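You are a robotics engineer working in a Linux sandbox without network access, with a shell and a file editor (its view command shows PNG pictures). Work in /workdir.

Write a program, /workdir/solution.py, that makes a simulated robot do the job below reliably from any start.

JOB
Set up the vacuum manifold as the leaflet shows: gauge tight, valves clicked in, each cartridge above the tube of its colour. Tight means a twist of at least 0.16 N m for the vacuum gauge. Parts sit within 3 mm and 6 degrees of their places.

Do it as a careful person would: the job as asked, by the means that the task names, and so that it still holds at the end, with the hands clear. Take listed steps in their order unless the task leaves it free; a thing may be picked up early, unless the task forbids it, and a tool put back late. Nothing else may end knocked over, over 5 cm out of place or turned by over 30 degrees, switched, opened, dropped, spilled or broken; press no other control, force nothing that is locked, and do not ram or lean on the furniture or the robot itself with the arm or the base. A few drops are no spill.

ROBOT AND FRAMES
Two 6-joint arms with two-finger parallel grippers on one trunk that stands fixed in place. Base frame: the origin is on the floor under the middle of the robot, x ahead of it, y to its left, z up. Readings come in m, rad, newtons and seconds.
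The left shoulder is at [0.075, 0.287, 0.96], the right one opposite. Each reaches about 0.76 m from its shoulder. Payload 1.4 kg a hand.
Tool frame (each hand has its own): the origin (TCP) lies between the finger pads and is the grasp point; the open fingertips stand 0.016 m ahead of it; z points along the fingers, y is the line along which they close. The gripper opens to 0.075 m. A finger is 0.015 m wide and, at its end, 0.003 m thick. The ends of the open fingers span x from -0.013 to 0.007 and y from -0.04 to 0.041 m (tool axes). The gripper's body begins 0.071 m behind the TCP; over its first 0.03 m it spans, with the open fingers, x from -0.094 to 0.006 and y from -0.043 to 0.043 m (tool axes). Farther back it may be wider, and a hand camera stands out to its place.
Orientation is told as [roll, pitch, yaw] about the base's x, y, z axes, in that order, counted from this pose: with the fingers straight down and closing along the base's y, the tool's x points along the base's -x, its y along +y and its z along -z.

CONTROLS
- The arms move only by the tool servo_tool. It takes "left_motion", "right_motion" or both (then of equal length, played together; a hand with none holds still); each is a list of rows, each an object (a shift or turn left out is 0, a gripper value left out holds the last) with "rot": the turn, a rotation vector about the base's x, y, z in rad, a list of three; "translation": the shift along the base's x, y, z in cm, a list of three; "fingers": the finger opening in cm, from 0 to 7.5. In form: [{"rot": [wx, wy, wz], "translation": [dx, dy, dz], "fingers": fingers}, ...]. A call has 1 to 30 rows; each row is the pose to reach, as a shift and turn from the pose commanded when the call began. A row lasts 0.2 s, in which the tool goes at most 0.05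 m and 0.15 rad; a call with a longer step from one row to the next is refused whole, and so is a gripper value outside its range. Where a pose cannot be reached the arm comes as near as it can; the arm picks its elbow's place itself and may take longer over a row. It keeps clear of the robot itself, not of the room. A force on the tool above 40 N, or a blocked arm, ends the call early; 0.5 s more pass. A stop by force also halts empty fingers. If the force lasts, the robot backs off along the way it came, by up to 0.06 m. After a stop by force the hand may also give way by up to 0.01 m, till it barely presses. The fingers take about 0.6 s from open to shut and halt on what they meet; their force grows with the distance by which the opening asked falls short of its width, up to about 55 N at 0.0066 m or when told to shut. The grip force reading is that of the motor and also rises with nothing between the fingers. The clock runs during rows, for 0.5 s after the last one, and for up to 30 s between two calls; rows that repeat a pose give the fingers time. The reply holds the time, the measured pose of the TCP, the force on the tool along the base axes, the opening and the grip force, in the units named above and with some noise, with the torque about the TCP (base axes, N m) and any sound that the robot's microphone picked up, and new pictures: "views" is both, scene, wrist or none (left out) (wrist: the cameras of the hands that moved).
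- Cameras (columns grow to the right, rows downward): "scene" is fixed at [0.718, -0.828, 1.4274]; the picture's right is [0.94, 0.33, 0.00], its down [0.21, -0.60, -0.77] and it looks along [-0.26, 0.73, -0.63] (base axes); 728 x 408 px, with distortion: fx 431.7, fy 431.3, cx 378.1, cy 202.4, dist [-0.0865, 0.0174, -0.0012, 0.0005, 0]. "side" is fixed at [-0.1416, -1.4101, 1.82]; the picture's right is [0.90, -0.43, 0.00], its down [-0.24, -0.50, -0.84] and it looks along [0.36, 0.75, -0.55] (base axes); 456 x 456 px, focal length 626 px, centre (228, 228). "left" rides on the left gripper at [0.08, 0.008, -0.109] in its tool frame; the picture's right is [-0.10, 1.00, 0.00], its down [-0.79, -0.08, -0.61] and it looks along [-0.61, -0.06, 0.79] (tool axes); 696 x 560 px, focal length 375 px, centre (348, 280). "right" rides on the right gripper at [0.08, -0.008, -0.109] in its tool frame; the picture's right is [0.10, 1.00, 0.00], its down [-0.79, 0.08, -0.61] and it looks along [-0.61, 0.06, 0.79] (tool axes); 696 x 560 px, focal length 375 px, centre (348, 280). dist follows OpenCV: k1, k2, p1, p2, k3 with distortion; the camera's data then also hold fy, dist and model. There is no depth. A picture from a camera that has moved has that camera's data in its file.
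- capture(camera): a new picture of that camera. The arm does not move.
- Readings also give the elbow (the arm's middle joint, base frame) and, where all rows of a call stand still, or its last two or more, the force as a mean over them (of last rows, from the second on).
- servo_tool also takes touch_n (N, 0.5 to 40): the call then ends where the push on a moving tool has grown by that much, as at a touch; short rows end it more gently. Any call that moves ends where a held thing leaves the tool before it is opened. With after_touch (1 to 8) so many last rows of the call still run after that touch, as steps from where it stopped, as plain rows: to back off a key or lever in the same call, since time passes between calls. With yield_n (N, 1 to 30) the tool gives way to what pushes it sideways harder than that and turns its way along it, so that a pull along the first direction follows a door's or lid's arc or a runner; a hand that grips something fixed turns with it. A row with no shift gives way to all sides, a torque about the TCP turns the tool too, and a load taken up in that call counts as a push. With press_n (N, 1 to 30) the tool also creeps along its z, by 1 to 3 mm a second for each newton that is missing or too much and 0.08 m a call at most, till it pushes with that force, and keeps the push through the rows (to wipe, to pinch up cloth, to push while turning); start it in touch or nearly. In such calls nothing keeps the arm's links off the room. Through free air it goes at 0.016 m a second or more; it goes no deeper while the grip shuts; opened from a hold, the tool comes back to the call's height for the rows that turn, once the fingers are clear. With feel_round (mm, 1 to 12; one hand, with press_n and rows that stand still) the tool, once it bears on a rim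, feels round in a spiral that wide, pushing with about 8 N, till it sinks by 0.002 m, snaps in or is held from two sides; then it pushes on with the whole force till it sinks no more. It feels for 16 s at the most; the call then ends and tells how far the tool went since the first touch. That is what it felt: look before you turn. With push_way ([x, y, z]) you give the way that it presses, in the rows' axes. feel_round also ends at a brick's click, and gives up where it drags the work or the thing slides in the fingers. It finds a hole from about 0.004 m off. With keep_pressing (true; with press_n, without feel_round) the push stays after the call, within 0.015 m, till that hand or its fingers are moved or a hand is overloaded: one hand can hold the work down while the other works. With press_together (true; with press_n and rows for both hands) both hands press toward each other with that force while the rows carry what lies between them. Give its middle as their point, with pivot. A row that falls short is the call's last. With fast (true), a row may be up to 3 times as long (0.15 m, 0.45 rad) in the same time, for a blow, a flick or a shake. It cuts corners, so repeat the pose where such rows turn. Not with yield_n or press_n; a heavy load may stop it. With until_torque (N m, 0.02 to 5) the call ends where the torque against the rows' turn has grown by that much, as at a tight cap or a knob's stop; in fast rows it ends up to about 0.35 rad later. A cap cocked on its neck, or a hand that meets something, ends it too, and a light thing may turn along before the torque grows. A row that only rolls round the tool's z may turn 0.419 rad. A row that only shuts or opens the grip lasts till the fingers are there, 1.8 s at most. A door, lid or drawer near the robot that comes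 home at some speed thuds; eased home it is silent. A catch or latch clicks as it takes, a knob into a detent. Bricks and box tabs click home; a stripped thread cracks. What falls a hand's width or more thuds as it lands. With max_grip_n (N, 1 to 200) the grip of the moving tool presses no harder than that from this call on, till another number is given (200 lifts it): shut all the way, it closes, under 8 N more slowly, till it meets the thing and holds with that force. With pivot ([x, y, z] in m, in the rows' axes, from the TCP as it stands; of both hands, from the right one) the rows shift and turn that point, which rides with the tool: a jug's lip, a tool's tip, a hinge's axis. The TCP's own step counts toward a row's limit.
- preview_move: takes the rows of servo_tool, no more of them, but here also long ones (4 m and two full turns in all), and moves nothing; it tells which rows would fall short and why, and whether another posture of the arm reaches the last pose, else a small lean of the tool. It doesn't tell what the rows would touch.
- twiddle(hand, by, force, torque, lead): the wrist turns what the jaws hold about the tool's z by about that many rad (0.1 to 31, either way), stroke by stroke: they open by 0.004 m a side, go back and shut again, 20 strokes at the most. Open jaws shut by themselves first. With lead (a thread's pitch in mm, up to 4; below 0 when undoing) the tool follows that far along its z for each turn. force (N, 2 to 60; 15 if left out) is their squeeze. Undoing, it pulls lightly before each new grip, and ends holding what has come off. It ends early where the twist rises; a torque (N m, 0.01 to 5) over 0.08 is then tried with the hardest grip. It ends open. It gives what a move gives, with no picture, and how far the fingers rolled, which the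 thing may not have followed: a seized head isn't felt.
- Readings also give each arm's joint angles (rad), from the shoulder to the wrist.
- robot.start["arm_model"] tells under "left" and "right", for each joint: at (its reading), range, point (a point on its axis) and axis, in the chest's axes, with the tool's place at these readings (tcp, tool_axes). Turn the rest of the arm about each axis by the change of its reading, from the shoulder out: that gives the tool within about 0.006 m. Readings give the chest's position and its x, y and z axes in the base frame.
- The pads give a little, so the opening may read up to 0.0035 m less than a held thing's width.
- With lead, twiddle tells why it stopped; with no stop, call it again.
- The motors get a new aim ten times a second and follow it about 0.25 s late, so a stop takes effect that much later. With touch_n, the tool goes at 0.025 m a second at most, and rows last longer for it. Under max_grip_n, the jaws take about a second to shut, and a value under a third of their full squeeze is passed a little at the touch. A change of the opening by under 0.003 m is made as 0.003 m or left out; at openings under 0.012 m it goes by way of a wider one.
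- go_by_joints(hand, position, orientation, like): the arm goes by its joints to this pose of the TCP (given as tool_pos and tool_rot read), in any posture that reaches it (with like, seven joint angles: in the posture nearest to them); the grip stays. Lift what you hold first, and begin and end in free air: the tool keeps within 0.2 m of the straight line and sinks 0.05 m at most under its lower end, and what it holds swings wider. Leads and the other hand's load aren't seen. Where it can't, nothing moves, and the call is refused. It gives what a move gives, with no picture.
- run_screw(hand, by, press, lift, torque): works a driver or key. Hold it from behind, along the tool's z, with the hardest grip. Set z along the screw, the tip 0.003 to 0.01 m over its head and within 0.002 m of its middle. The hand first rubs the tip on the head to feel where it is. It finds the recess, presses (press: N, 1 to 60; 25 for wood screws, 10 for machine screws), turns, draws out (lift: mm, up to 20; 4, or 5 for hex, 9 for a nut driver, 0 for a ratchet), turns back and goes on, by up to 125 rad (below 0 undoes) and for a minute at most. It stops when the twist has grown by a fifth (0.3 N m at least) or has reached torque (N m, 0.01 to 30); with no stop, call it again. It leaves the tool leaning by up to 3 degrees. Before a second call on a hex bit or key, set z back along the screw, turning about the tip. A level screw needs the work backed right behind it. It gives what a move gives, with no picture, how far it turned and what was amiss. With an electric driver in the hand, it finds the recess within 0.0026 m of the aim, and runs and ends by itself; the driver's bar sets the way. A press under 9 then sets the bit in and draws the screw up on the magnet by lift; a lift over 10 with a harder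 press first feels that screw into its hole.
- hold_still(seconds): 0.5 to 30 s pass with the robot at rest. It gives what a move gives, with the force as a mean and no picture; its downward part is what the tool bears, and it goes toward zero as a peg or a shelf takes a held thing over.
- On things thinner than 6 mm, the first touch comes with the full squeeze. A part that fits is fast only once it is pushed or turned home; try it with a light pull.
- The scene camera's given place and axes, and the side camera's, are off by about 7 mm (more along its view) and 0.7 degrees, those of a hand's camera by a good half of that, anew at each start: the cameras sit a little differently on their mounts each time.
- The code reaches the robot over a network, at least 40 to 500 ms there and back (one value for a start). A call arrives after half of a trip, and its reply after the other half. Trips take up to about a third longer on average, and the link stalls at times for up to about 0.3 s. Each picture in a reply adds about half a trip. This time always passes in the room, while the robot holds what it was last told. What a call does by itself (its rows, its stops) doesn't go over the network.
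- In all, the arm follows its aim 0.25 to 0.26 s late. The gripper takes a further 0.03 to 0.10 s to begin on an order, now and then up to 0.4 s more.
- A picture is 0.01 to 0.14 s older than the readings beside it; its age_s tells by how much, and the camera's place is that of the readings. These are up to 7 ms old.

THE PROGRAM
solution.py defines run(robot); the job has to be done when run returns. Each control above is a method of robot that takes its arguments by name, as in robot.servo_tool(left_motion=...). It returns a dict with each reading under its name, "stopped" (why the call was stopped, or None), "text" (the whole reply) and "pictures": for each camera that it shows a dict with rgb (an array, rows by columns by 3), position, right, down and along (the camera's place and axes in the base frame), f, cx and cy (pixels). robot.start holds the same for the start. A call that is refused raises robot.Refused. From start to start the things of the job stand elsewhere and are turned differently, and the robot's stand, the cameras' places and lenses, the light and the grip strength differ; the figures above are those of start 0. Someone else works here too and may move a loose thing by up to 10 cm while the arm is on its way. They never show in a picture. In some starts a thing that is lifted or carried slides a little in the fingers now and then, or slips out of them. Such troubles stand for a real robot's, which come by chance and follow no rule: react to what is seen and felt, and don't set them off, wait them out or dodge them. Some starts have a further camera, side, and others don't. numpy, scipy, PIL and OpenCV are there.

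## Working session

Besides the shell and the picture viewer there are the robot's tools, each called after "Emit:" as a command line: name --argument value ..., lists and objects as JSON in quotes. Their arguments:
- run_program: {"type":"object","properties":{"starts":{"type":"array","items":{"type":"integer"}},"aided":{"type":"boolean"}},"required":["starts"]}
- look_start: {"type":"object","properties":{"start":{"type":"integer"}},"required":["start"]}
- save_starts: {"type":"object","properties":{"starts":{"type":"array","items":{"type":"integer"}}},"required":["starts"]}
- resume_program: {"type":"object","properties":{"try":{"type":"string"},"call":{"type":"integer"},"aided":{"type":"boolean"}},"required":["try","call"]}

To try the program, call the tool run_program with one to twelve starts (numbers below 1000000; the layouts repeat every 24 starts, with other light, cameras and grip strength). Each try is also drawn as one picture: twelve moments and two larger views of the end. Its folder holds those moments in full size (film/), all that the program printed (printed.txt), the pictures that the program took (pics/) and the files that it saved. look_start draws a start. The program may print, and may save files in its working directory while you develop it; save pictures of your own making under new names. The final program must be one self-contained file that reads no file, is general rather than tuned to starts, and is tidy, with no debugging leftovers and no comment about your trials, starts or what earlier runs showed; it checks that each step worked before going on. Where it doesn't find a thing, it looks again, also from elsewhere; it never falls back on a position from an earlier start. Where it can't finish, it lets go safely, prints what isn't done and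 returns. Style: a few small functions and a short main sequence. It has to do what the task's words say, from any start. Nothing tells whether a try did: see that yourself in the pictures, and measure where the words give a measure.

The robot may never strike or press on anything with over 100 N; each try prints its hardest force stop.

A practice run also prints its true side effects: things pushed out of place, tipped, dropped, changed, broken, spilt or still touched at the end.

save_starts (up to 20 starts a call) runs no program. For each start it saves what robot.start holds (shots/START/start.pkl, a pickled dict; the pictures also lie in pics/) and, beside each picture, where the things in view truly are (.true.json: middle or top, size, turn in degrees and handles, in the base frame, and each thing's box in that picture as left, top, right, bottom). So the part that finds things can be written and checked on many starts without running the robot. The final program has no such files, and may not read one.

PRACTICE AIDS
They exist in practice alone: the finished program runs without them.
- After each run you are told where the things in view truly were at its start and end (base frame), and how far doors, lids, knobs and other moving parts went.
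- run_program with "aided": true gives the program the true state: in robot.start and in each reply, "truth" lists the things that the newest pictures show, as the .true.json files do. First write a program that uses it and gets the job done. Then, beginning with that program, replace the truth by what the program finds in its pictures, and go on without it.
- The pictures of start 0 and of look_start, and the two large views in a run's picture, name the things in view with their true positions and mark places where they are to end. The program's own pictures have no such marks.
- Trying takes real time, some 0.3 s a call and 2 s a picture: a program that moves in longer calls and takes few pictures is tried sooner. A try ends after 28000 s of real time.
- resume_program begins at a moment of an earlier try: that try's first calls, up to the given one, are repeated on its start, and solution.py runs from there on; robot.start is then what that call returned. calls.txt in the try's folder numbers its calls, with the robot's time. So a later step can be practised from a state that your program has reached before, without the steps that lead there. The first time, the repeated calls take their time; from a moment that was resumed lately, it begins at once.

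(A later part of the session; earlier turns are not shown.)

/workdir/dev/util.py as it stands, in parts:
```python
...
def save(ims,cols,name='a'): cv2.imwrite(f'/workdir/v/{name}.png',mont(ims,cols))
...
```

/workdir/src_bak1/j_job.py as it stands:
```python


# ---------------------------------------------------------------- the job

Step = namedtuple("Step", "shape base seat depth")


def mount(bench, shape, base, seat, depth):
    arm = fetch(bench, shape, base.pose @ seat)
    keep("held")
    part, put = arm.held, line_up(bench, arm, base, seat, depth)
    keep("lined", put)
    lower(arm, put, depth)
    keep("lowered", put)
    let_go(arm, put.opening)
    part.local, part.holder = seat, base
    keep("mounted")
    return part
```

```bash
cd /workdir; ls runs/047_start2417/pics/*.png | sed 's/.*\///' | sort -n | awk -F_ '$1>=995 && $1<=1200' | tr '\n' ' '; echo; sed -n 1010,1170p runs/047_start2417/calls.txt | cut -c1-190
```

```text
995_left.png 998_right.png 1000_right.png 1002_right.png 1004_right.png 1006_right.png 1008_right.png 1010_right.png 1012_right.png 1014_right.png 1017_left.png 1025_left.png 1030_left.png 1031_right.png 1033_left.png 1034_right.png 1045_left.png 1046_right.png 1048_right.png 1055_right.png 1060_right.png 1061_left.png 1065_right.png 1066_left.png 1107_right.png 1108_left.png 1111_right.png 1112_left.png 1123_right.png 1124_left.png 1126_left.png 1131_left.png 1137_left.png 1138_right.png 1142_left.png 1143_right.png 1145_left.png 1146_right.png 1158_left.png 1159_right.png 1162_left.png 1163_right.png 1166_left.png 1168_left.png 1170_left.png 1172_left.png 1174_left.png 1177_left.png 1179_left.png 1181_left.png 1183_left.png 1185_left.png 1187_left.png 1190_right.png 1192_right.png 1195_right.png 1197_right.png 1199_right.png 
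1010 2552.1 s servo_tool
1011 2555.1 s servo_tool
1012 2558.1 s servo_tool
1013 2558.9 s servo_tool
1014 2561.9 s servo_tool
1015 2564.9 s servo_tool
1016 2567.9 s servo_tool
1017 2571.0 s servo_tool
1018 2574.0 s servo_tool
1019 2575.0 s servo_tool
1020 2578.0 s servo_tool
1021 2581.0 s servo_tool
1022 2584.0 s servo_tool
1023 2587.0 s servo_tool
1024 2587.8 s servo_tool
1025 2590.8 s servo_tool
1026 2593.8 s servo_tool
1027 2596.8 s servo_tool
1028 2597.7 s servo_tool
1029 2600.7 s servo_tool
1030 2603.7 s servo_tool
1031 2606.7 s servo_tool
1032 2609.7 s servo_tool
1033 2610.5 s servo_tool
1034 2613.7 s servo_tool
1035 2616.6 s servo_tool
1036 2619.6 s servo_tool
1037 2622.0 s servo_tool
1038 2622.8 s servo_tool
1039 2623.7 s servo_tool
1040 2627.0 s servo_tool
1041 2630.0 s servo_tool
1042 2630.8 s servo_tool
1043 2631.6 s servo_tool
1044 2635.2 s servo_tool
1045 2638.2 s servo_tool
1046 2641.2 s servo_tool
1047 2644.2 s servo_tool
1048 2647.3 s servo_tool
1049 2650.7 s servo_tool
1050 2653.5 s servo_tool
1051 2654.3 s servo_tool
1052 2655.5 s servo_tool
1053 2657.3 s servo_tool
1054 2658.1 s servo_tool
1055 2659.0 s servo_tool
1056 2664.2 s servo_tool
1057 2665.0 s servo_tool
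1058 2666.5 s servo_tool
1059 2669.9 s servo_tool
1060 2672.1 s servo_tool
1061 2673.5 s servo_tool
1062 2674.3 s servo_tool
1063 2679.7 s servo_tool
1064 2684.8 s servo_tool
1065 2687.8 s servo_tool
1066 2693.2 s servo_tool
1067 2694.0 s servo_tool
1068 2694.8 s servo_tool
1069 2700.2 s servo_tool
1070 2703.2 s servo_tool
1071 2706.2 s servo_tool
1072 2707.0 s servo_tool
1073 2707.9 s servo_tool
1074 2711.2 s servo_tool
1075 2712.0 s servo_tool
1076 2712.9 s servo_tool
1077 2717.9 s servo_tool
1078 2720.9 s servo_tool
1079 2723.9 s servo_tool
1080 2727.0 s servo_tool
1081 2729.9 s servo_tool
1082 2733.4 s servo_tool
1083 2736.4 s servo_tool
1084 2739.2 s servo_tool
1085 2740.2 s servo_tool
1086 2741.4 s servo_tool
1087 2743.2 s servo_tool
1088 2744.0 s servo_tool
1089 2744.9 s servo_tool
1090 2750.9 s servo_tool
1091 2756.6 s servo_tool
1092 2757.3 s servo_tool
1093 2758.2 s servo_tool
1094 2762.8 s servo_tool
1095 2768.4 s servo_tool
1096 2769.2 s servo_tool
1097 2772.1 s servo_tool
1098 2772.9 s servo_tool
1099 2776.2 s servo_tool
1100 2777.0 s servo_tool
1101 2779.7 s servo_tool
1102 2780.5 s servo_tool
1103 2784.3 s servo_tool
1104 2785.1 s servo_tool
1105 2791.8 s servo_tool
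1106 2792.6 s servo_tool
1107 2793.4 s servo_tool
1108 2795.3 s servo_tool
1109 2796.1 s servo_tool
1110 2799.5 s servo_tool
1111 2800.3 s servo_tool
1112 2802.8 s servo_tool
1113 2803.6 s servo_tool
1114 2806.3 s servo_tool
1115 2807.2 s servo_tool
1116 2812.4 s servo_tool
1117 2813.2 s servo_tool
1118 2819.1 s servo_tool
1119 2823.4 s servo_tool
1120 2824.2 s servo_tool
1121 2827.7 s servo_tool
1122 2828.5 s servo_tool
1123 2832.5 s servo_tool
1124 2833.3 s servo_tool
1125 2835.2 s servo_tool
1126 2836.0 s servo_tool
1127 2841.9 s servo_tool
1128 2842.7 s servo_tool
1129 2845.2 s servo_tool
1130 2846.1 s servo_tool
1131 2847.9 s servo_tool
1132 2848.9 s servo_tool
1133 2854.6 s servo_tool
1134 2855.4 s servo_tool
1135 2861.7 s servo_tool
1136 2862.5 s servo_tool
1137 2874.3 s servo_tool
1138 2878.6 s servo_tool
1139 2879.3 s servo_tool
1140 2885.6 s servo_tool
1141 2886.3 s servo_tool
1142 2888.8 s servo_tool
1143 2889.6 s servo_tool
1144 2893.0 s servo_tool
1145 2893.8 s servo_tool
1146 2895.9 s servo_tool
1147 2896.8 s servo_tool
1148 2899.7 s servo_tool
1149 2900.5 s servo_tool
1150 2906.8 s servo_tool
1151 2907.6 s servo_tool
1152 2909.7 s servo_tool
1153 2910.5 s servo_tool
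1154 2914.2 s servo_tool
1155 2915.0 s servo_tool
1156 2917.7 s servo_tool
1157 2918.5 s servo_tool
1158 2921.1 s servo_tool
1159 2921.9 s servo_tool
1160 2927.4 s servo_tool
1161 2928.2 s servo_tool
1162 2932.9 s servo_tool
1163 2937.3 s servo_tool
1164 2938.1 s servo_tool
1165 2941.1 s servo_tool
1166 2941.9 s servo_tool
1167 2944.2 s servo_tool
1168 2945.0 s servo_tool
1169 2949.1 s servo_tool
1170 2949.9 s servo_tool
```

```bash
cd /workdir; cat src/i_handling.py
```

```text
# ---------------------------------------------------------------- taking up

IN_HAND = np.array([0.002, 0.0005, 0.002, 0.02, 0.06, 0.02])
LEAST_MATCH, LIGHT_GRIP, FULL_GRIP = 0.4, 25, 200


def plan_for(bench, parts, goal):
    """The easiest plan that brings one of the parts to the goal, or None; and the safest ways to take one up."""
    for pick_limit, limit in (5, 8), (25, 14):
        ways = safest(picks(bench, parts, pick_limit))
        if plan := finish(ways, goal, limit):
            break
    return plan, ways


def risky(plan):
    """Whether the grip may well drive a small part off rather than take it."""
    return plan.part.shape in SLIM and plan.pick.cost > 7 + 2 * plan.part.losses


def neighbours(bench, part, within):
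    return [thing for thing in bench.things if thing is not part and not thing.holder
            and thing.shape not in (TANK, LEAFLET) and separation(part, thing) < within]


def spot(bench, arm, part):
    """Fits a part and its neighbours to a close look; gives the motion from where it was thought to be."""
    before, parts, views = part.pose, bench.assembly(part), [bench.look(arm)]
    bench.refit(arm, views, parts)
    log("spot", part.match, part.seen, (part.pose - before)[:3, 3] / MM, np.degrees(rotvec(part.pose @ inv(before))), views=views, things=parts)
    alone = part.shape is not TANK and not part.mounted
    if best_match(parts) < max(LEAST_MATCH, alone * (0.65 - 0.1 * part.losses)):
        part.local = part.local @ inv(part.pose) @ before
        if len(parts) == 1:
            part.lose()
        raise Astray(f"the {part.shape.name} isn't where it was")
    for thing in neighbours(bench, part, 40 * MM) if part.pose[2, 2] < 0.9 else ():
        again = fitted(views, Thing(thing.shape, thing.pose), [other for other in bench.things if other is not thing])
        log("  neighbour", thing.shape.name, again.match, again.seen, (again.pose - thing.pose)[:3, 3] / MM)
        if again.match > 0.55 and again.seen > 30:
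            thing.local = again.local
    return part.pose @ inv(before)


def approach(bench, plan):
    """Brings the hand to a part as planned, by a look from close by; gives its station there.

    Where only the very fingertips get hold of a lying part, they are set down on the table.
    """
    if any(arm.held for arm in bench.arms):
        raise NoWay("a hand is still full")
    arm, part, pick = plan.room.arm, plan.part, plan.pick
    log("plan", part.shape.name, arm.side, plan.cost, plan.hold.point / MM, plan.hold.cost, plan.pick.cost)
    arm.opening, arm.heard = min(pick.opening, OPEN), ""
    arm.failed.append(pick.tool)
    bench.travel(arm, arm.reach(pick.tool @ shift(z=-BACK)))
    moved = spot(bench, arm, part)
    tool, far = moved @ pick.tool, norm((moved @ pick.tool - pick.tool)[:3, 3]) > 12 * MM or norm(rotvec(moved)) > 0.25
    if far or crowding(bench.room(arm, PARK, squeeze=1.5 * MM), tool, pick.opening, 0) == np.inf:
        raise Trouble(f"the {part.shape.name} lies otherwise than it seemed")
    sunk = TABLE - fingertips(tool, arm.opening)[:, 2].min()
    try:
        arm.glide(tool @ shift(z=-BACK / 2), calm=False)
        if sunk > max(0, 3 * MM - pick.short):
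            arm.settle(shift(z=sunk + MM) @ tool, 1.5 * MM)
            arm.glide(tool, push=(-2 * UP, 16 * MM * UP))
        else:
            arm.settle(tool, 1.5 * MM)
    except Trouble:
        arm.glide(tool @ shift(z=-BACK), calm=False)
        raise
    return pick._replace(tool=tool, part=moved @ pick.part)


def grasp(bench, plan, force):
    arm, pick = plan.room.arm, approach(bench, plan)
    arm.grip(0, force)
    log("grip", arm.gap / MM, (arm.pose - pick.tool)[:3, 3] / MM)
    if not 0.65 * plan.hold.width < arm.gap < plan.hold.width + 5 * MM:
        let_go(arm, max(pick.opening, arm.gap + 6 * MM))
        raise Trouble(f"the grip on the {plan.part.shape.name} failed")
    arm.failed.pop()
    return arm, pick


def let_go(arm, opening):
    """Opens the hand where it is, without strain, and draws it back."""
    tool, arm.droop = arm.pose, np.zeros(6)
    with suppress(NoWay):
        arm.glide(tool, calm=False)
    arm.grip(opening)
    arm.glide(tool @ shift(z=-BACK), calm=False)


def lift(bench, arm):
    arm.glide(shift(z=rise_from(bench.things, arm.held.pose)) @ arm.pose, calm=False)


def take(bench, plan):
    part = plan.part
    arm, part.source = grasp(bench, plan, FULL_GRIP if part.shape in (RACK, COVER) else LIGHT_GRIP)
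    past_stem = (plan.hold.width - arm.gap) / 2 * (part.shape is VALVE)
    part.local, part.holder, part.doubt, arm.held = inv(plan.hold.grip) @ shift(z=-past_stem), arm, IN_HAND, part
    lift(bench, arm)
    bench.refit(arm, views := [bench.look(arm)], [])
    log("in hand", arm.gap / MM, part.match, part.seen, (part.local - inv(plan.hold.grip))[:3, 3] / MM, np.degrees(rotvec(part.local @ plan.hold.grip)), views=views, things=[part])
    return arm


def fetch(bench, shape, goal):
    """Takes up a loose part of this shape in a way that suits the goal; gives the arm."""
    for arm in bench.arms:
        if arm.held and arm.held.shape is shape:
            return arm
    for _ in range(5):
        plan, ways = plan_for(bench, bench.loose(shape), goal)
        part = ways[0].part if ways else bench.loose(shape)[0]
        near = [thing for thing in neighbours(bench, part, 25 * MM) if thing.shape in (*CARTRIDGES, VALVE, GAUGE)]
        if all(way.pick.cost > 5 for way in ways) and (easier := picks(bench, near, 7)):
            relocate(bench, easier[0].part)
        elif plan and not risky(plan):
            return take(bench, plan)
        else:
            relocate(bench, part, goal)
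    raise Trouble(f"no grip on the {shape.name} suits its place")


# ---------------------------------------------------------------- putting in

ASIDE = np.vstack([np.zeros(3), 1.5 * MM * circle(6)])
PROUD = {GAUGE: 4.3 * MM, VALVE: 2.5 * MM}
TILTS = (-5, 40, 1, 1), (-5, 18, 1, 1), (4, 18, 1, 1), (4, 6, 1, 0), (2, -23, 1, 0), (0, -25, 0, 0)


def put_station(bench, arm, goal):
    """How the arm gets what it holds to the goal, if need be with a squeeze; or None."""
    grip = inv(arm.held.local)
    station_in = partial(station, shape=arm.held.shape, pose=goal, hold=Hold(0, grip, grip[:3, 3], arm.gap), limit=np.inf)
    return station_in(bench.room(arm, PARK)) or station_in(bench.room(arm, PARK, squeeze=2 * MM))


def way_in(room, put, depth):
    """The tool poses that take the held part through its seat's mouth. The rack goes in rolled, its far end first."""
    arm, grip, ways = room.arm, inv(put.part) @ put.tool, []
    far = -np.sign(grip[0, 3])
    for roll in (0.45, -0.45) if arm.held.shape is RACK else ():
        poses = [put.part @ shift(far * x * MM, 0, depth + z * MM) @ turn(y=0.1 * far * dip) @ turn(x=roll * rolled) @ grip
                 for x, z, rolled, dip in TILTS]
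        postures = [arm.solve(pose) for pose in poses]
        if all(posture is not None and room.gaps(posture, arm.gap).min() > 0 for posture in postures):
            ways.append((-min(arm.leeway(posture).min() for posture in postures), poses))
    return min(ways, key=COST)[1] if ways else [shift(z=depth + z * MM) @ put.tool for z in (2.5, -1)]


def landmarks(bench, base):
    """The things by which a seat is found in the pictures."""
    things = [base.holder, base] if base.shape is VALVE else [base]
    things += [thing for thing in bench.things if thing.holder is base and thing.shape is RACK]
    for thing in things:
        thing.doubt = SNUG if thing.shape is VALVE else KNOWN
    return things


def line_up(bench, arm, base, seat, depth):
    """Brings the held part over its seat, by the cameras of both hands; gives the tool's station, or None."""
    part, other, marks = arm.held, bench.other(arm), landmarks(bench, base)
    if not (put := put_station(bench, arm, base.pose @ seat)):
        raise NoWay(f"the {part.shape.name} lies badly in the hand")
    seat, rise, over = inv(base.pose) @ put.part, rise_from(bench.things, put.part), shift(z=depth + 12 * MM)
    poses = shift(z=rise) @ put.tool, put.tool, put.tool @ shift(z=-BACK), *way_in(bench.room(arm, PARK), put, depth)[::4]
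    coming = [arm.reach(pose) for pose in poses]
    bench.travel(arm, coming[0])
    arm.glide(over @ put.tool)
    foot = part.shape.skin[part.shape.skin[:, 2] < 30 * MM]
    mouth = np.vstack([apply(shift(z=z) @ put.part, foot[::1 + len(foot) // 20]) for z in (0, depth)])
    bench.observe(other, mouth, coming, mouth.mean(0) - (arm.pose @ MOUNTS[arm.side])[:3, 3], (part, *marks))
    for _ in range(4):
        bench.refit(arm, views := [bench.look(arm), bench.look(other)], marks)
        tool, miss = base.pose @ seat @ inv(part.local), inv(over @ base.pose @ seat) @ part.pose
        log("line up", part.match, [mark.match for mark in marks], miss[:3, 3] / MM, np.degrees(rotvec(miss)), "vs plan", (tool - put.tool)[:3, 3] / MM, views=views, things=[part, *marks])
        if best_match(marks) < LEAST_MATCH:
            raise Astray(f"the {marks[0].shape.name} isn't where it was")
        if part.match < 0.3:
            raise NoWay(f"it isn't clear how the {part.shape.name} lies in the hand")
        if norm((tool - put.tool)[:3, 3]) > 12 * MM or norm(rotvec(tool @ inv(put.tool))) > 0.15:
            break
        if norm(miss[:3, 3]) < 3 * MM:
            return put._replace(tool=tool, part=base.pose @ seat)
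        arm.settle(over @ tool, 1.5 * MM)
    return None


def lower(bench, arm, put, depth, asides):
    """Lowers the held part into its seat, a little aside each time that it catches; tells whether it is in."""
    def sinks(poses, height):
        for way, push in (poses, None), (poses[-1:], (-2 * UP, arm.held.local[:3, 3])):
            arm.glide(*way, push=push, step=4 * MM)
            log("  lowered", height / MM, bool(push), (arm.held.pose - put.part)[:3, 3] / MM, np.degrees(rotvec(arm.held.pose @ inv(put.part))))
            if (arm.held.pose - put.part)[2, 3] < height - 2 * MM * (not push):
                return True
        return False

    path = way_in(bench.room(arm), put, depth)
    inside = min(depth - 2.2 * MM, (path[-1] - put.tool)[2, 3] + 5 * MM)
    for aside in asides:
        first, *onward, last = [shift(*aside) @ pose for pose in (*path, shift(z=-MM) @ put.tool)]
        arm.settle(first, 0.8 * MM)
        if sinks(onward, inside) and sinks([last], PROUD.get(arm.held.shape, MM) + 2 * MM):
            return True
        arm.glide(shift(z=depth + 5 * MM) @ last, calm=False)
    arm.glide(shift(z=depth + 12 * MM) @ put.tool)
    return False


def insert(bench, arm, base, seat, depth):
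    """Puts the held part into a seat of that depth; gives the tool's station."""
    for spread in 1, 1, 2, 2:
        if (put := line_up(bench, arm, base, seat, depth)) and lower(bench, arm, put, depth, spread * ASIDE):
            return put
    raise NoWay(f"the {arm.held.shape.name} doesn't go in")


# ---------------------------------------------------------------- setting aside

SPARE_AREA = np.array([[0.31, -0.46], [0.60, 0.44]])


def spare_places(bench, part, keep_clear=()):
    """Free places for a part, those first where it lies best for the next grip. A tipped gauge goes onto its rim."""
    others = [thing for thing in bench.things if thing is not part] + list(keep_clear)
    if part.shape in TUBES:
        slots = (bench.loose(STAND)[0].pose @ slot for slot in SLOTS)
        yield from (slot for slot in slots if overlap(Thing(part.shape, slot), others) < 0.4)
        return
    heights = np.array([thing.pose[2, 3] - TABLE + thing.shape.bounds[1, 2] * max(thing.pose[2, 2], 0.2)
                        for thing in others])
    needs, places = 15 * MM + heights.clip(max=0.11) * (0.1 if part.shape in (COVER, RACK) else 0.7), []
    tipped = part.shape is GAUGE and part.pose[2, 2] < 0.9
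    rest = resting(part.shape, tip=tipped * (ON_RIM + 0.2 * (part.pose[2, 2] < -0.9)))
    for x, y, yaw in bench.random.uniform((*SPARE_AREA[0], -np.pi), (*SPARE_AREA[1], np.pi), (3000, 3)):
        out = min((np.array([x, y, 0.96]) - shoulder(side) for side in SIGN), key=norm)
        best = bench.kit[KIT.index(TANK)].pose[:3, 0] if part.shape in (COVER, RACK) else unit(out)
        along = best @ turn(z=yaw)[:3, 0]
        awry = 0 if part.shape is GAUGE else 1 - (along if part.shape is COVER else max(along, -0.9 * along))
        places.append((4 * awry + ((norm(out) - 0.38) / 0.1) ** 2, shift(x, y) @ turn(z=yaw) @ rest))
    for _, place in sorted(places, key=COST):
        points = apply(place, part.shape.skin[::3])
        inside = (points[:, :2] > SPARE_AREA[0] - 20 * MM).all() and (points[:, :2] < SPARE_AREA[1] + 20 * MM).all()
        if inside and all(other.distance(points, need).min() >= need for other, need in zip(others, needs)):
            yield place


def set_down(bench, arm, places):
    """Leaves what the arm holds at the first of the places that it can reach, or else where it came from."""
    part = arm.held
    put = next((put for put in map(partial(put_station, bench, arm), places) if put and put.cost < 12), part.source)
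    if part.shape in TUBES and put is not part.source:
        stand = bench.loose(STAND)[0]
        put = insert(bench, arm, stand, inv(stand.pose) @ put.part, 16 * MM)
    else:
        bench.travel(arm, arm.reach(shift(z=rise_from(bench.things, put.part)) @ put.tool))
        bench.refit(arm, [bench.look(arm)], [])
        level, sunk = put.part @ inv(part.local), TABLE - apply(put.tool @ part.local, part.shape.skin)[:, 2].min()
        arm.glide(shift(z=max(sunk, 0)) @ put.tool if put is part.source or arm.solve(level) is None else level)
    part.local, part.holder, arm.held = put.part, None, None
    let_go(arm, put.opening)
    log("set down", part.shape.name, part.centre)


def sweeps(bench, part):
    """Paths of the fingertips that sweep a lying part into freer room, the best first.

    They come down behind it or, where it lies along a wall, wedge in between.
    """
    ways, foot, top = [], part.centre * (1, 1, 0) + (TABLE + 2 * MM) * UP, 2 * (part.centre[2] - TABLE) * UP
    for way in circle(16):
        ghosts = [Thing(part.shape, shift(*length * MM * way) @ part.pose) for length in (15, 30, 45, 80)]
        gaps = [min(separation(ghost, other) for other in bench.things) for ghost in ghosts]
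        astray, endwise = norm(ghosts[2].centre[:2] - ghosts[2].centre[:2].clip(*SPARE_AREA)), abs(way @ part.pose[:3, 2])
        back = foot - way * MM * np.sum(part.distance(part.centre - np.outer(np.arange(50) * MM, way)) < 0)
        cost = 10 * MM * (endwise + bench.random.random()) + astray - np.clip(gaps[2:], 0, 30 * MM).mean()
        for extra, above, below in ((0, -7, -7), (10 * MM, 2.5, 6))[:(min(gaps[:3]) > -MM) * (1 + (endwise < 0.5))]:
            path = np.array([back + top + above * MM * way, back + below * MM * way, back + 38 * MM * way])
            if min(thing.distance(path).min() for thing in bench.things) > MM:
                ways.append((cost + extra, path))
    return [path for _, path in sorted(ways, key=COST)]


def sweep(bench, part):
    """Sweeps a small part out of a nook or nearer with the shut fingertips, if there is a way."""
    part.lose()
    rooms = [bench.room(arm, PARK) for arm in bench.arms]
    leans = sorted(bench.random.uniform((-0.9, -0.9, -np.pi), (0.9, 0.9, np.pi), (400, 3)), key=lambda lean: norm(lean[:2]))
    for path, (x, y, yaw), room in itertools.product(sweeps(bench, part)[:8], leans, rooms):
        tools = [shift(*tip) @ turn(x, y) @ turn(z=yaw) @ DOWN @ shift(z=-16 * MM) for tip in path]
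        if all(strain(room.arm, tool, 0) < 3 and crowding(room, tool, 2 * MM, 0) < 3 for tool in tools):
            behind = Station(0, tools[0], 2 * MM, part.pose, 0)
            pick = approach(bench, Plan(0, room, part, Hold(0, None, path[0], 0), behind, None))
            tools = [shift(*(pick.tool - tools[0])[:2, 3]) @ tool for tool in tools]
            room.arm.glide(tools[1], push=(-UP, np.zeros(3)), step=3 * MM)
            room.arm.glide(tools[2], push=(-UP, np.zeros(3)), step=3 * MM)
            room.arm.glide(tools[2] @ shift(z=-BACK), calm=False)
            part.local = shift(*(path[2] - path[0])[:2] / 2) @ part.pose
            log("swept", part.shape.name, path[2] - path[0], tools[0][:3, 2])
            raise Astray(f"the {part.shape.name} had to be swept nearer")
    part.lost = False


def relocate(bench, part, goal=None, keep_clear=()):
    """Moves a part to where it is out of the way, and easy to take for its goal."""
    def suits(plan):
        return goal is None or finish(picks(bench, [Thing(part.shape, plan.put.part)], SAFE), goal, 12)

    ways = safest(picks(bench, [part], 25))
    if part.shape in (*SLIM, GAUGE) and part.centre[2] < TABLE + 20 * MM and all(risky(way) for way in ways):
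        sweep(bench, part)
    plans = (finish(ways, place, ways[0].cost + 5) for place in spare_places(bench, part, keep_clear) if ways)
    plans, others = itertools.tee(itertools.islice(filter(None, plans), 25))
    if plan := next(filter(suits, plans), None) or next(others, None):
        return set_down(bench, take(bench, plan), itertools.chain([plan.put.part], spare_places(bench, part, keep_clear)))
    raise Astray(f"no hand gets at the {part.shape.name}")


# ---------------------------------------------------------------- sliding the tank

WORK_DISTANCE, NEAR_ENOUGH, FEET = 0.40, 25 * MM, 116 * MM


def inspect(bench, tank):
    """Looks at the tank and at all that is mounted on it with both cameras."""
    parts = bench.assembly(tank)
    points = np.vstack([apply(part.pose, part.shape.skin[::60]) for part in parts])
    for arm in bench.arms:
        bench.observe(arm, points, but=parts)
    before, views = tank.local, [bench.look(arm) for arm in bench.arms]
    for reaches in (12, 8, 5, 3, 2, 1.5), (35, 25, 18, 12, 8, 5, 3, 2, 1.5):
        bench.refit(bench.arms[0], views, parts, reaches)
        log("inspect", tank.pose[:2, 3], np.degrees(heading(tank.pose[:3, 0])), (tank.pose - before)[:2, 3] / MM, [(part.shape.name[:7], round(part.match, 2), part.seen) for part in parts], views=views, things=parts)
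        if best_match(parts) > 0.55:
            break
    if best_match(parts) < LEAST_MATCH:
        tank.local = before
        raise Astray("the tank isn't where it was")
    for part in parts:
        if part.shape in CARTRIDGES and part.seen > 20 and part.match < 0.25:
            part.lose()
            raise Astray(f"the {part.shape.name} has left its valve")


def slide(bench, arm, tank, goal, force, opening):
    """Slides the tank, which the hand grips or touches, over the table to the goal."""
    start = arm.pose
    end = goal @ inv(tank.pose) @ start
    way = (end - start)[:3, 3]
    with suppress(Trouble):
        arm.glide(end, calm=False, push=(force * unit(way) + 1.5 * UP, np.zeros(3)), step=3 * MM)
    tank.local = blend(tank.pose, goal, (arm.pose - start)[:3, 3] @ way / (way @ way))
    log("slid", way / MM, (arm.pose - start)[:3, 3] / MM, np.degrees(rotvec(arm.pose @ inv(start))), "force", np.array(arm.reply[arm.side + "_ft_force"]))
    let_go(arm, opening)
    inspect(bench, tank)


def draw_near(bench, tank):
    """Draws the open tank towards the robot, so that the hands reach its top and the parts behind it."""
    stands = [thing for thing in bench.things if thing.shape is STAND]
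    ghosts = (Thing(TANK, shift(x=-way) @ tank.pose) for way in np.arange(0, tank.pose[0, 3] - WORK_DISTANCE, 5 * MM))
    lane = list(itertools.takewhile(lambda ghost: all(separation(stand, ghost) > 8 * MM for stand in stands), ghosts))
    if len(lane) * 5 * MM < NEAR_ENOUGH or any(thing.shape is COVER and thing.holder for thing in bench.kit):
        return
    lane, bench.home = lane[::-6], tank.pose if bench.home is None else bench.home
    for part in [thing for thing in bench.things if thing.shape in (*SLIM, GAUGE, COVER) and not thing.holder]:
        need = (8 if part.shape is COVER else 22) * MM
        if separation(part, lane[0]) < need or min(separation(part, ghost) for ghost in lane) < 6 * MM:
            relocate(bench, part, keep_clear=lane)
    if not (plan := plan_for(bench, [tank], lane[0].pose)[0]):
        raise Astray("no hand gets at the tank")
    bench.travel(bench.other(plan.room.arm), PARK)
    arm, pick = grasp(bench, plan, FULL_GRIP)
    slide(bench, arm, tank, lane[0].pose, 9.5, pick.opening)


def separation(one, other):
    return other.distance(apply(one.pose, one.shape.skin)).min()


def touches(end, front):
    """The ways to set the shut fingertips before one end of the tank's front wall."""
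    point = np.array([108 * end, 47.5 * front, 50]) * MM
    before = shift(*point) @ turn(z=-front * np.pi / 2) @ shift(x=-10 * MM)
    return [Hold(2 * yaw ** 2 + (lean - 1.2) ** 2,
                 before @ turn(z=yaw) @ turn(y=-lean) @ DOWN @ turn(z=spin) @ shift(z=-16 * MM), point, 0)
            for yaw in (0, -0.4, 0.4, -0.8, 0.8) for lean in (0.5, 0.6, 0.7, 0.9) for spin in (0, -0.8, 0.8, -1.57, 1.57)]


def push_end(bench, tank, end, front, step):
    """Pushes one end of the tank away by a step, with the hand well clear of the cover; it turns about its other feet."""
    def drawback(plan):
        arm, tool = plan.room.arm, touch @ plan.pick.tool
        if (cost := plan.cost + strain(arm, tool, 0) + strain(arm, motion @ tool, 0)) == np.inf:
            return cost
        return cost - 500 * Room(arm, bench.assembly(tank)[1:], [], 0).gaps(arm.reach(tool), 2 * MM).min(initial=1)

    pivot, touch = tank.pose @ shift(x=-end * FEET), shift(*-8 * MM * front * tank.pose[:3, 1])
    motion = pivot @ turn(z=-end * front * step / (2 * FEET)) @ inv(pivot)
    plan = min(picks(bench, [tank], 25, touches(end, front)), key=drawback, default=None)
    if not plan or drawback(plan) == np.inf:
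        raise Astray("no hand gets at the tank")
    bench.travel(bench.other(plan.room.arm), PARK)
    arm, pick = plan.room.arm, approach(bench, plan._replace(pick=plan.pick._replace(opening=2 * MM)))
    arm.glide(touch @ pick.tool, calm=False)
    slide(bench, arm, tank, motion @ tank.pose, 8, pick.opening)


def push_back(bench):
    """Walks the tank back to where it stood, one end at a time."""
    for _ in range(8) if bench.home is not None else ():
        tank, front = bench.loose(TANK)[0], -np.sign(bench.home[0, 1])
        misses = {end: front * apply(inv(bench.home) @ tank.pose, (end * FEET, 0, 0))[1] for end in (1, -1)}
        end = max(misses, key=misses.get)
        log("push back", misses[1] / MM, misses[-1] / MM, (tank.pose - bench.home)[:2, 3] / MM)
        if misses[end] < NEAR_ENOUGH:
            return
        push_end(bench, tank, end, front, min(misses[end] - 5 * MM, misses[end] - misses[-end] + 45 * MM))
```

```bash
cd /workdir; cat src/j_job.py
```

```text
# ---------------------------------------------------------------- making parts fast

TIGHT, CLEAR_OF_GAUGE = 0.2, 46 * MM


def leave(bench, arm, part, put):
    part.fast = True


def push_home(bench, arm, part, put):
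    arm.press((inv(put.tool) @ put.part)[:3, 3], 8)
    part.fast = True


def click(bench, arm, part, put):
    """Presses a valve till it snaps in, if this grip is strong enough for that."""
    tip = (inv(put.tool) @ put.part)[:3, 3]
    try:
        for force in (25, 32) if arm.strength(arm.pose, tip) > 24 else ():
            if "snap" not in arm.heard:
                arm.grip(0)
                arm.press(tip, force)
                log("pressed", "snap" in arm.heard, (arm.pose - put.tool)[:3, 3] / MM, arm.gap / MM)
    finally:
        part.fast = "snap" in arm.heard


def arc(room, put, way):
    """The tool's poses as it turns one way about the part's axis, as far as it freely can."""
    poses = []
    for angle in np.arange(0.1, 1.15, 0.1):
        pose = put.part @ turn(z=way * angle) @ inv(put.part) @ put.tool
        posture = room.arm.solve(pose)
        if posture is None or room.arm.leeway(posture).min() < 0.15 or room.gaps(posture, CLEAR_OF_GAUGE).min() < MM:
            break
        poses.append(pose)
    return poses


def screw(bench, arm, part, put):
    """Turns the gauge on, stroke by stroke, till it stands a twist well over what is asked for."""
    def twists(force):
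        arm.grip(CLEAR_OF_GAUGE)
        arm.glide(*stroke[::-1], calm=False)
        if force:
            arm.grip(0, force)
        for half in np.array_split(stroke, 2):
            arm.glide(*half, calm=False)
            yield arm.reply[arm.side + "_wrist_torque"][2]

    bench.swing(bench.other(arm), PARK)
    room = bench.room(arm)
    onward = [put.tool] + arc(room, put, -1)
    stroke = arc(room, put, 1)[::-1] + onward
    log("stroke", len(stroke), len(onward))
    if len(stroke) < 6 or put.tool[2, 2] > -0.55:
        return
    arm.glide(*onward, calm=False)
    friction = np.array(list(twists(0)))
    for turned in np.arange(0, 6, 0.1 * (len(stroke) - 1) / (2 * np.pi)):
        twist = list(twists(max(28, 7 * turned))) - friction
        log("twist", turned, friction, twist, arm.gap / MM, (arm.pose - stroke[-1])[:3, 3] / MM)
        part.fast = arm.gap > 30 * MM and twist.min() > TIGHT
        if part.fast or arm.gap < 30 * MM:
            break
    arm.grip(CLEAR_OF_GAUGE)
    arm.glide(*onward[::-1], calm=False)


def regrip(bench, part):
    """Grips a part in its seat anew; a valve so that the arm can press hard."""
    def weakness(plan):
        return 30 - min(30, plan.room.arm.strength(plan.pick.tool, inv(plan.hold.grip)[:3, 3])) if part.shape is VALVE else 0

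    if not (plans := picks(bench, [part], 25)):
        raise Astray(f"no hand gets at the {part.shape.name}")
    return grasp(bench, min(plans, key=lambda plan: plan.cost + weakness(plan)), FULL_GRIP)


def check_seat(bench, arm, part):
    """Sees whether a part that was let go sits at its place."""
    seat, part.doubt = shift(*np.multiply(part.place, MM)), SEATED
    views, part.local = [bench.look(arm), bench.look(bench.other(arm))], seat
    bench.refit(arm, views, [mark for mark in landmarks(bench, part.holder) if mark is not part] + [part])
    miss = inv(seat) @ part.local
    log("seated", part.shape.name, part.fast, part.match, part.seen, miss[:3, 3] / MM, np.degrees(rotvec(miss)), views=views, things=[part, part.holder])
    if part.match < 0.2 or part.shape not in (GAUGE, VALVE) and (norm(miss[:3, 3]) > 4 * MM or miss[2, 2] < np.cos(0.12)):
        part.lose()
        raise Astray(f"the {part.shape.name} doesn't sit at its place")
    part.local = seat


# ---------------------------------------------------------------- the job

def mount(bench, shape, base, place, depth, fasten=leave):
    """Sees to it that a part of this shape sits fast at a place (mm) of the base; gives the part."""
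    part = next((thing for thing in bench.kit if thing.holder is base and thing.place == place), None)
    seat = shift(*np.multiply(place, MM))
    for _ in range(3):
        if part and part.fast:
            return part
        keep("mount", shape.name)
        if part:
            arm, put = regrip(bench, part)
        else:
            arm = fetch(bench, shape, base.pose @ seat)
            part, put = arm.held, insert(bench, arm, base, seat, depth * MM)
            part.local, part.holder, part.place, arm.held = seat, base, place, None
        fasten(bench, arm, part, put)
        let_go(arm, max(put.opening, arm.opening))
        check_seat(bench, arm, part)
    raise Trouble(f"the {shape.name} isn't fast")


def assemble(bench):
    """The steps of the leaflet; those that are done are passed over."""
    tank = bench.loose(TANK)[0]
    rack = mount(bench, RACK, tank, (0, 0, 11), 98)
    draw_near(bench, tank)
    for tube, x in zip(TUBES, PLACES):
        mount(bench, tube, rack, (x, 0, 4), 48)
    cover = mount(bench, COVER, tank, (0, 0, 83), 26)
    mount(bench, GAUGE, cover, (110, 0, 42), 8.5, screw)
    valves = [mount(bench, VALVE, cover, (x, 0, 42), 9, click) for x in PLACES]
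    for cartridge, valve in zip(CARTRIDGES, valves):
        mount(bench, cartridge, valve, (0, 0, 21), 10, push_home)
    keep("assembled")
    inspect(bench, tank)
    push_back(bench)


def look_round(bench):
    take_stock(bench)
    if any(thing.lost for thing in bench.kit):
        take_stock(bench)


def empty_hands(bench):
    for arm in bench.arms:
        if arm.held:
            set_down(bench, arm, spare_places(bench, arm.held))


def park(bench):
    for arm in bench.arms:
        bench.travel(arm, PARK)


def recover(bench, trouble):
    """Frees the hands from what they are at, and deals with the trouble's cause."""
    for arm in bench.arms:
        with suppress(NoWay):
            if arm.held:
                lift(bench, arm)
            elif not arm.opening:
                let_go(arm, arm.gap + 14 * MM)
    if isinstance(trouble, Astray):
        take_stock(bench)
    if isinstance(trouble, NoWay):
        empty_hands(bench)


def persist(bench, task, patience=12):
    """Does a task, and takes it up again after each trouble for as long as the job gets on."""
    failures, trouble = Counter(), None
    while patience not in failures.values():
        try:
            if trouble:
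                recover(bench, trouble)
            return task(bench)
        except Trouble as new:
            trouble, done, bench.surveying = new, sum(thing.fast for thing in bench.kit), False
            failures[done] += 1
            log("TROUBLE", type(trouble).__name__, trouble, trouble=trouble)
            print(f"{task.__name__}: {trouble}")
    print(f"{task.__name__}: given up")
    with suppress(Trouble):
        recover(bench, None)


def run(robot):
    bench = Bench(robot)
    for task in look_round, assemble, empty_hands, push_back, park:
        persist(bench, task)
    if left := [thing.shape.name for thing in bench.kit if not thing.fast and thing.shape not in (TANK, STAND, LEAFLET)]:
        print("Not done:", ", ".join(left))
```

```bash
cd /workdir; python3 - <<'E'
from PIL import Image, ImageDraw
names="1017_left 1025_left 1030_left 1031_right 1033_left 1034_right 1045_left 1046_right 1048_right 1055_right 1060_right 1061_left 1065_right 1066_left 1107_right 1108_left".split()
W,H=464,373
im=Image.new('RGB',(W*4,H*4))
for i,n in enumerate(names):
    p=Image.open(f'runs/047_start2417/pics/{n}.png').convert('RGB').resize((W,H))
    ImageDraw.Draw(p).text((5,5),n,fill=(255,0,0))
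    im.paste(p,((i%4)*W,(i//4)*H))
im.save('v/f2417a.png')
names="1111_right 1112_left 1123_right 1124_left 1126_left 1131_left 1137_left 1138_right 1142_left 1143_right 1145_left 1146_right 1158_left 1159_right 1162_left 1163_right".split()
im=Image.new('RGB',(W*4,H*4))
for i,n in enumerate(names):
    p=Image.open(f'runs/047_start2417/pics/{n}.png').convert('RGB').resize((W,H))
    ImageDraw.Draw(p).text((5,5),n,fill=(255,0,0))
    im.paste(p,((i%4)*W,(i//4)*H))
im.save('v/f2417b.png')
E
```

```text
(no output)
```

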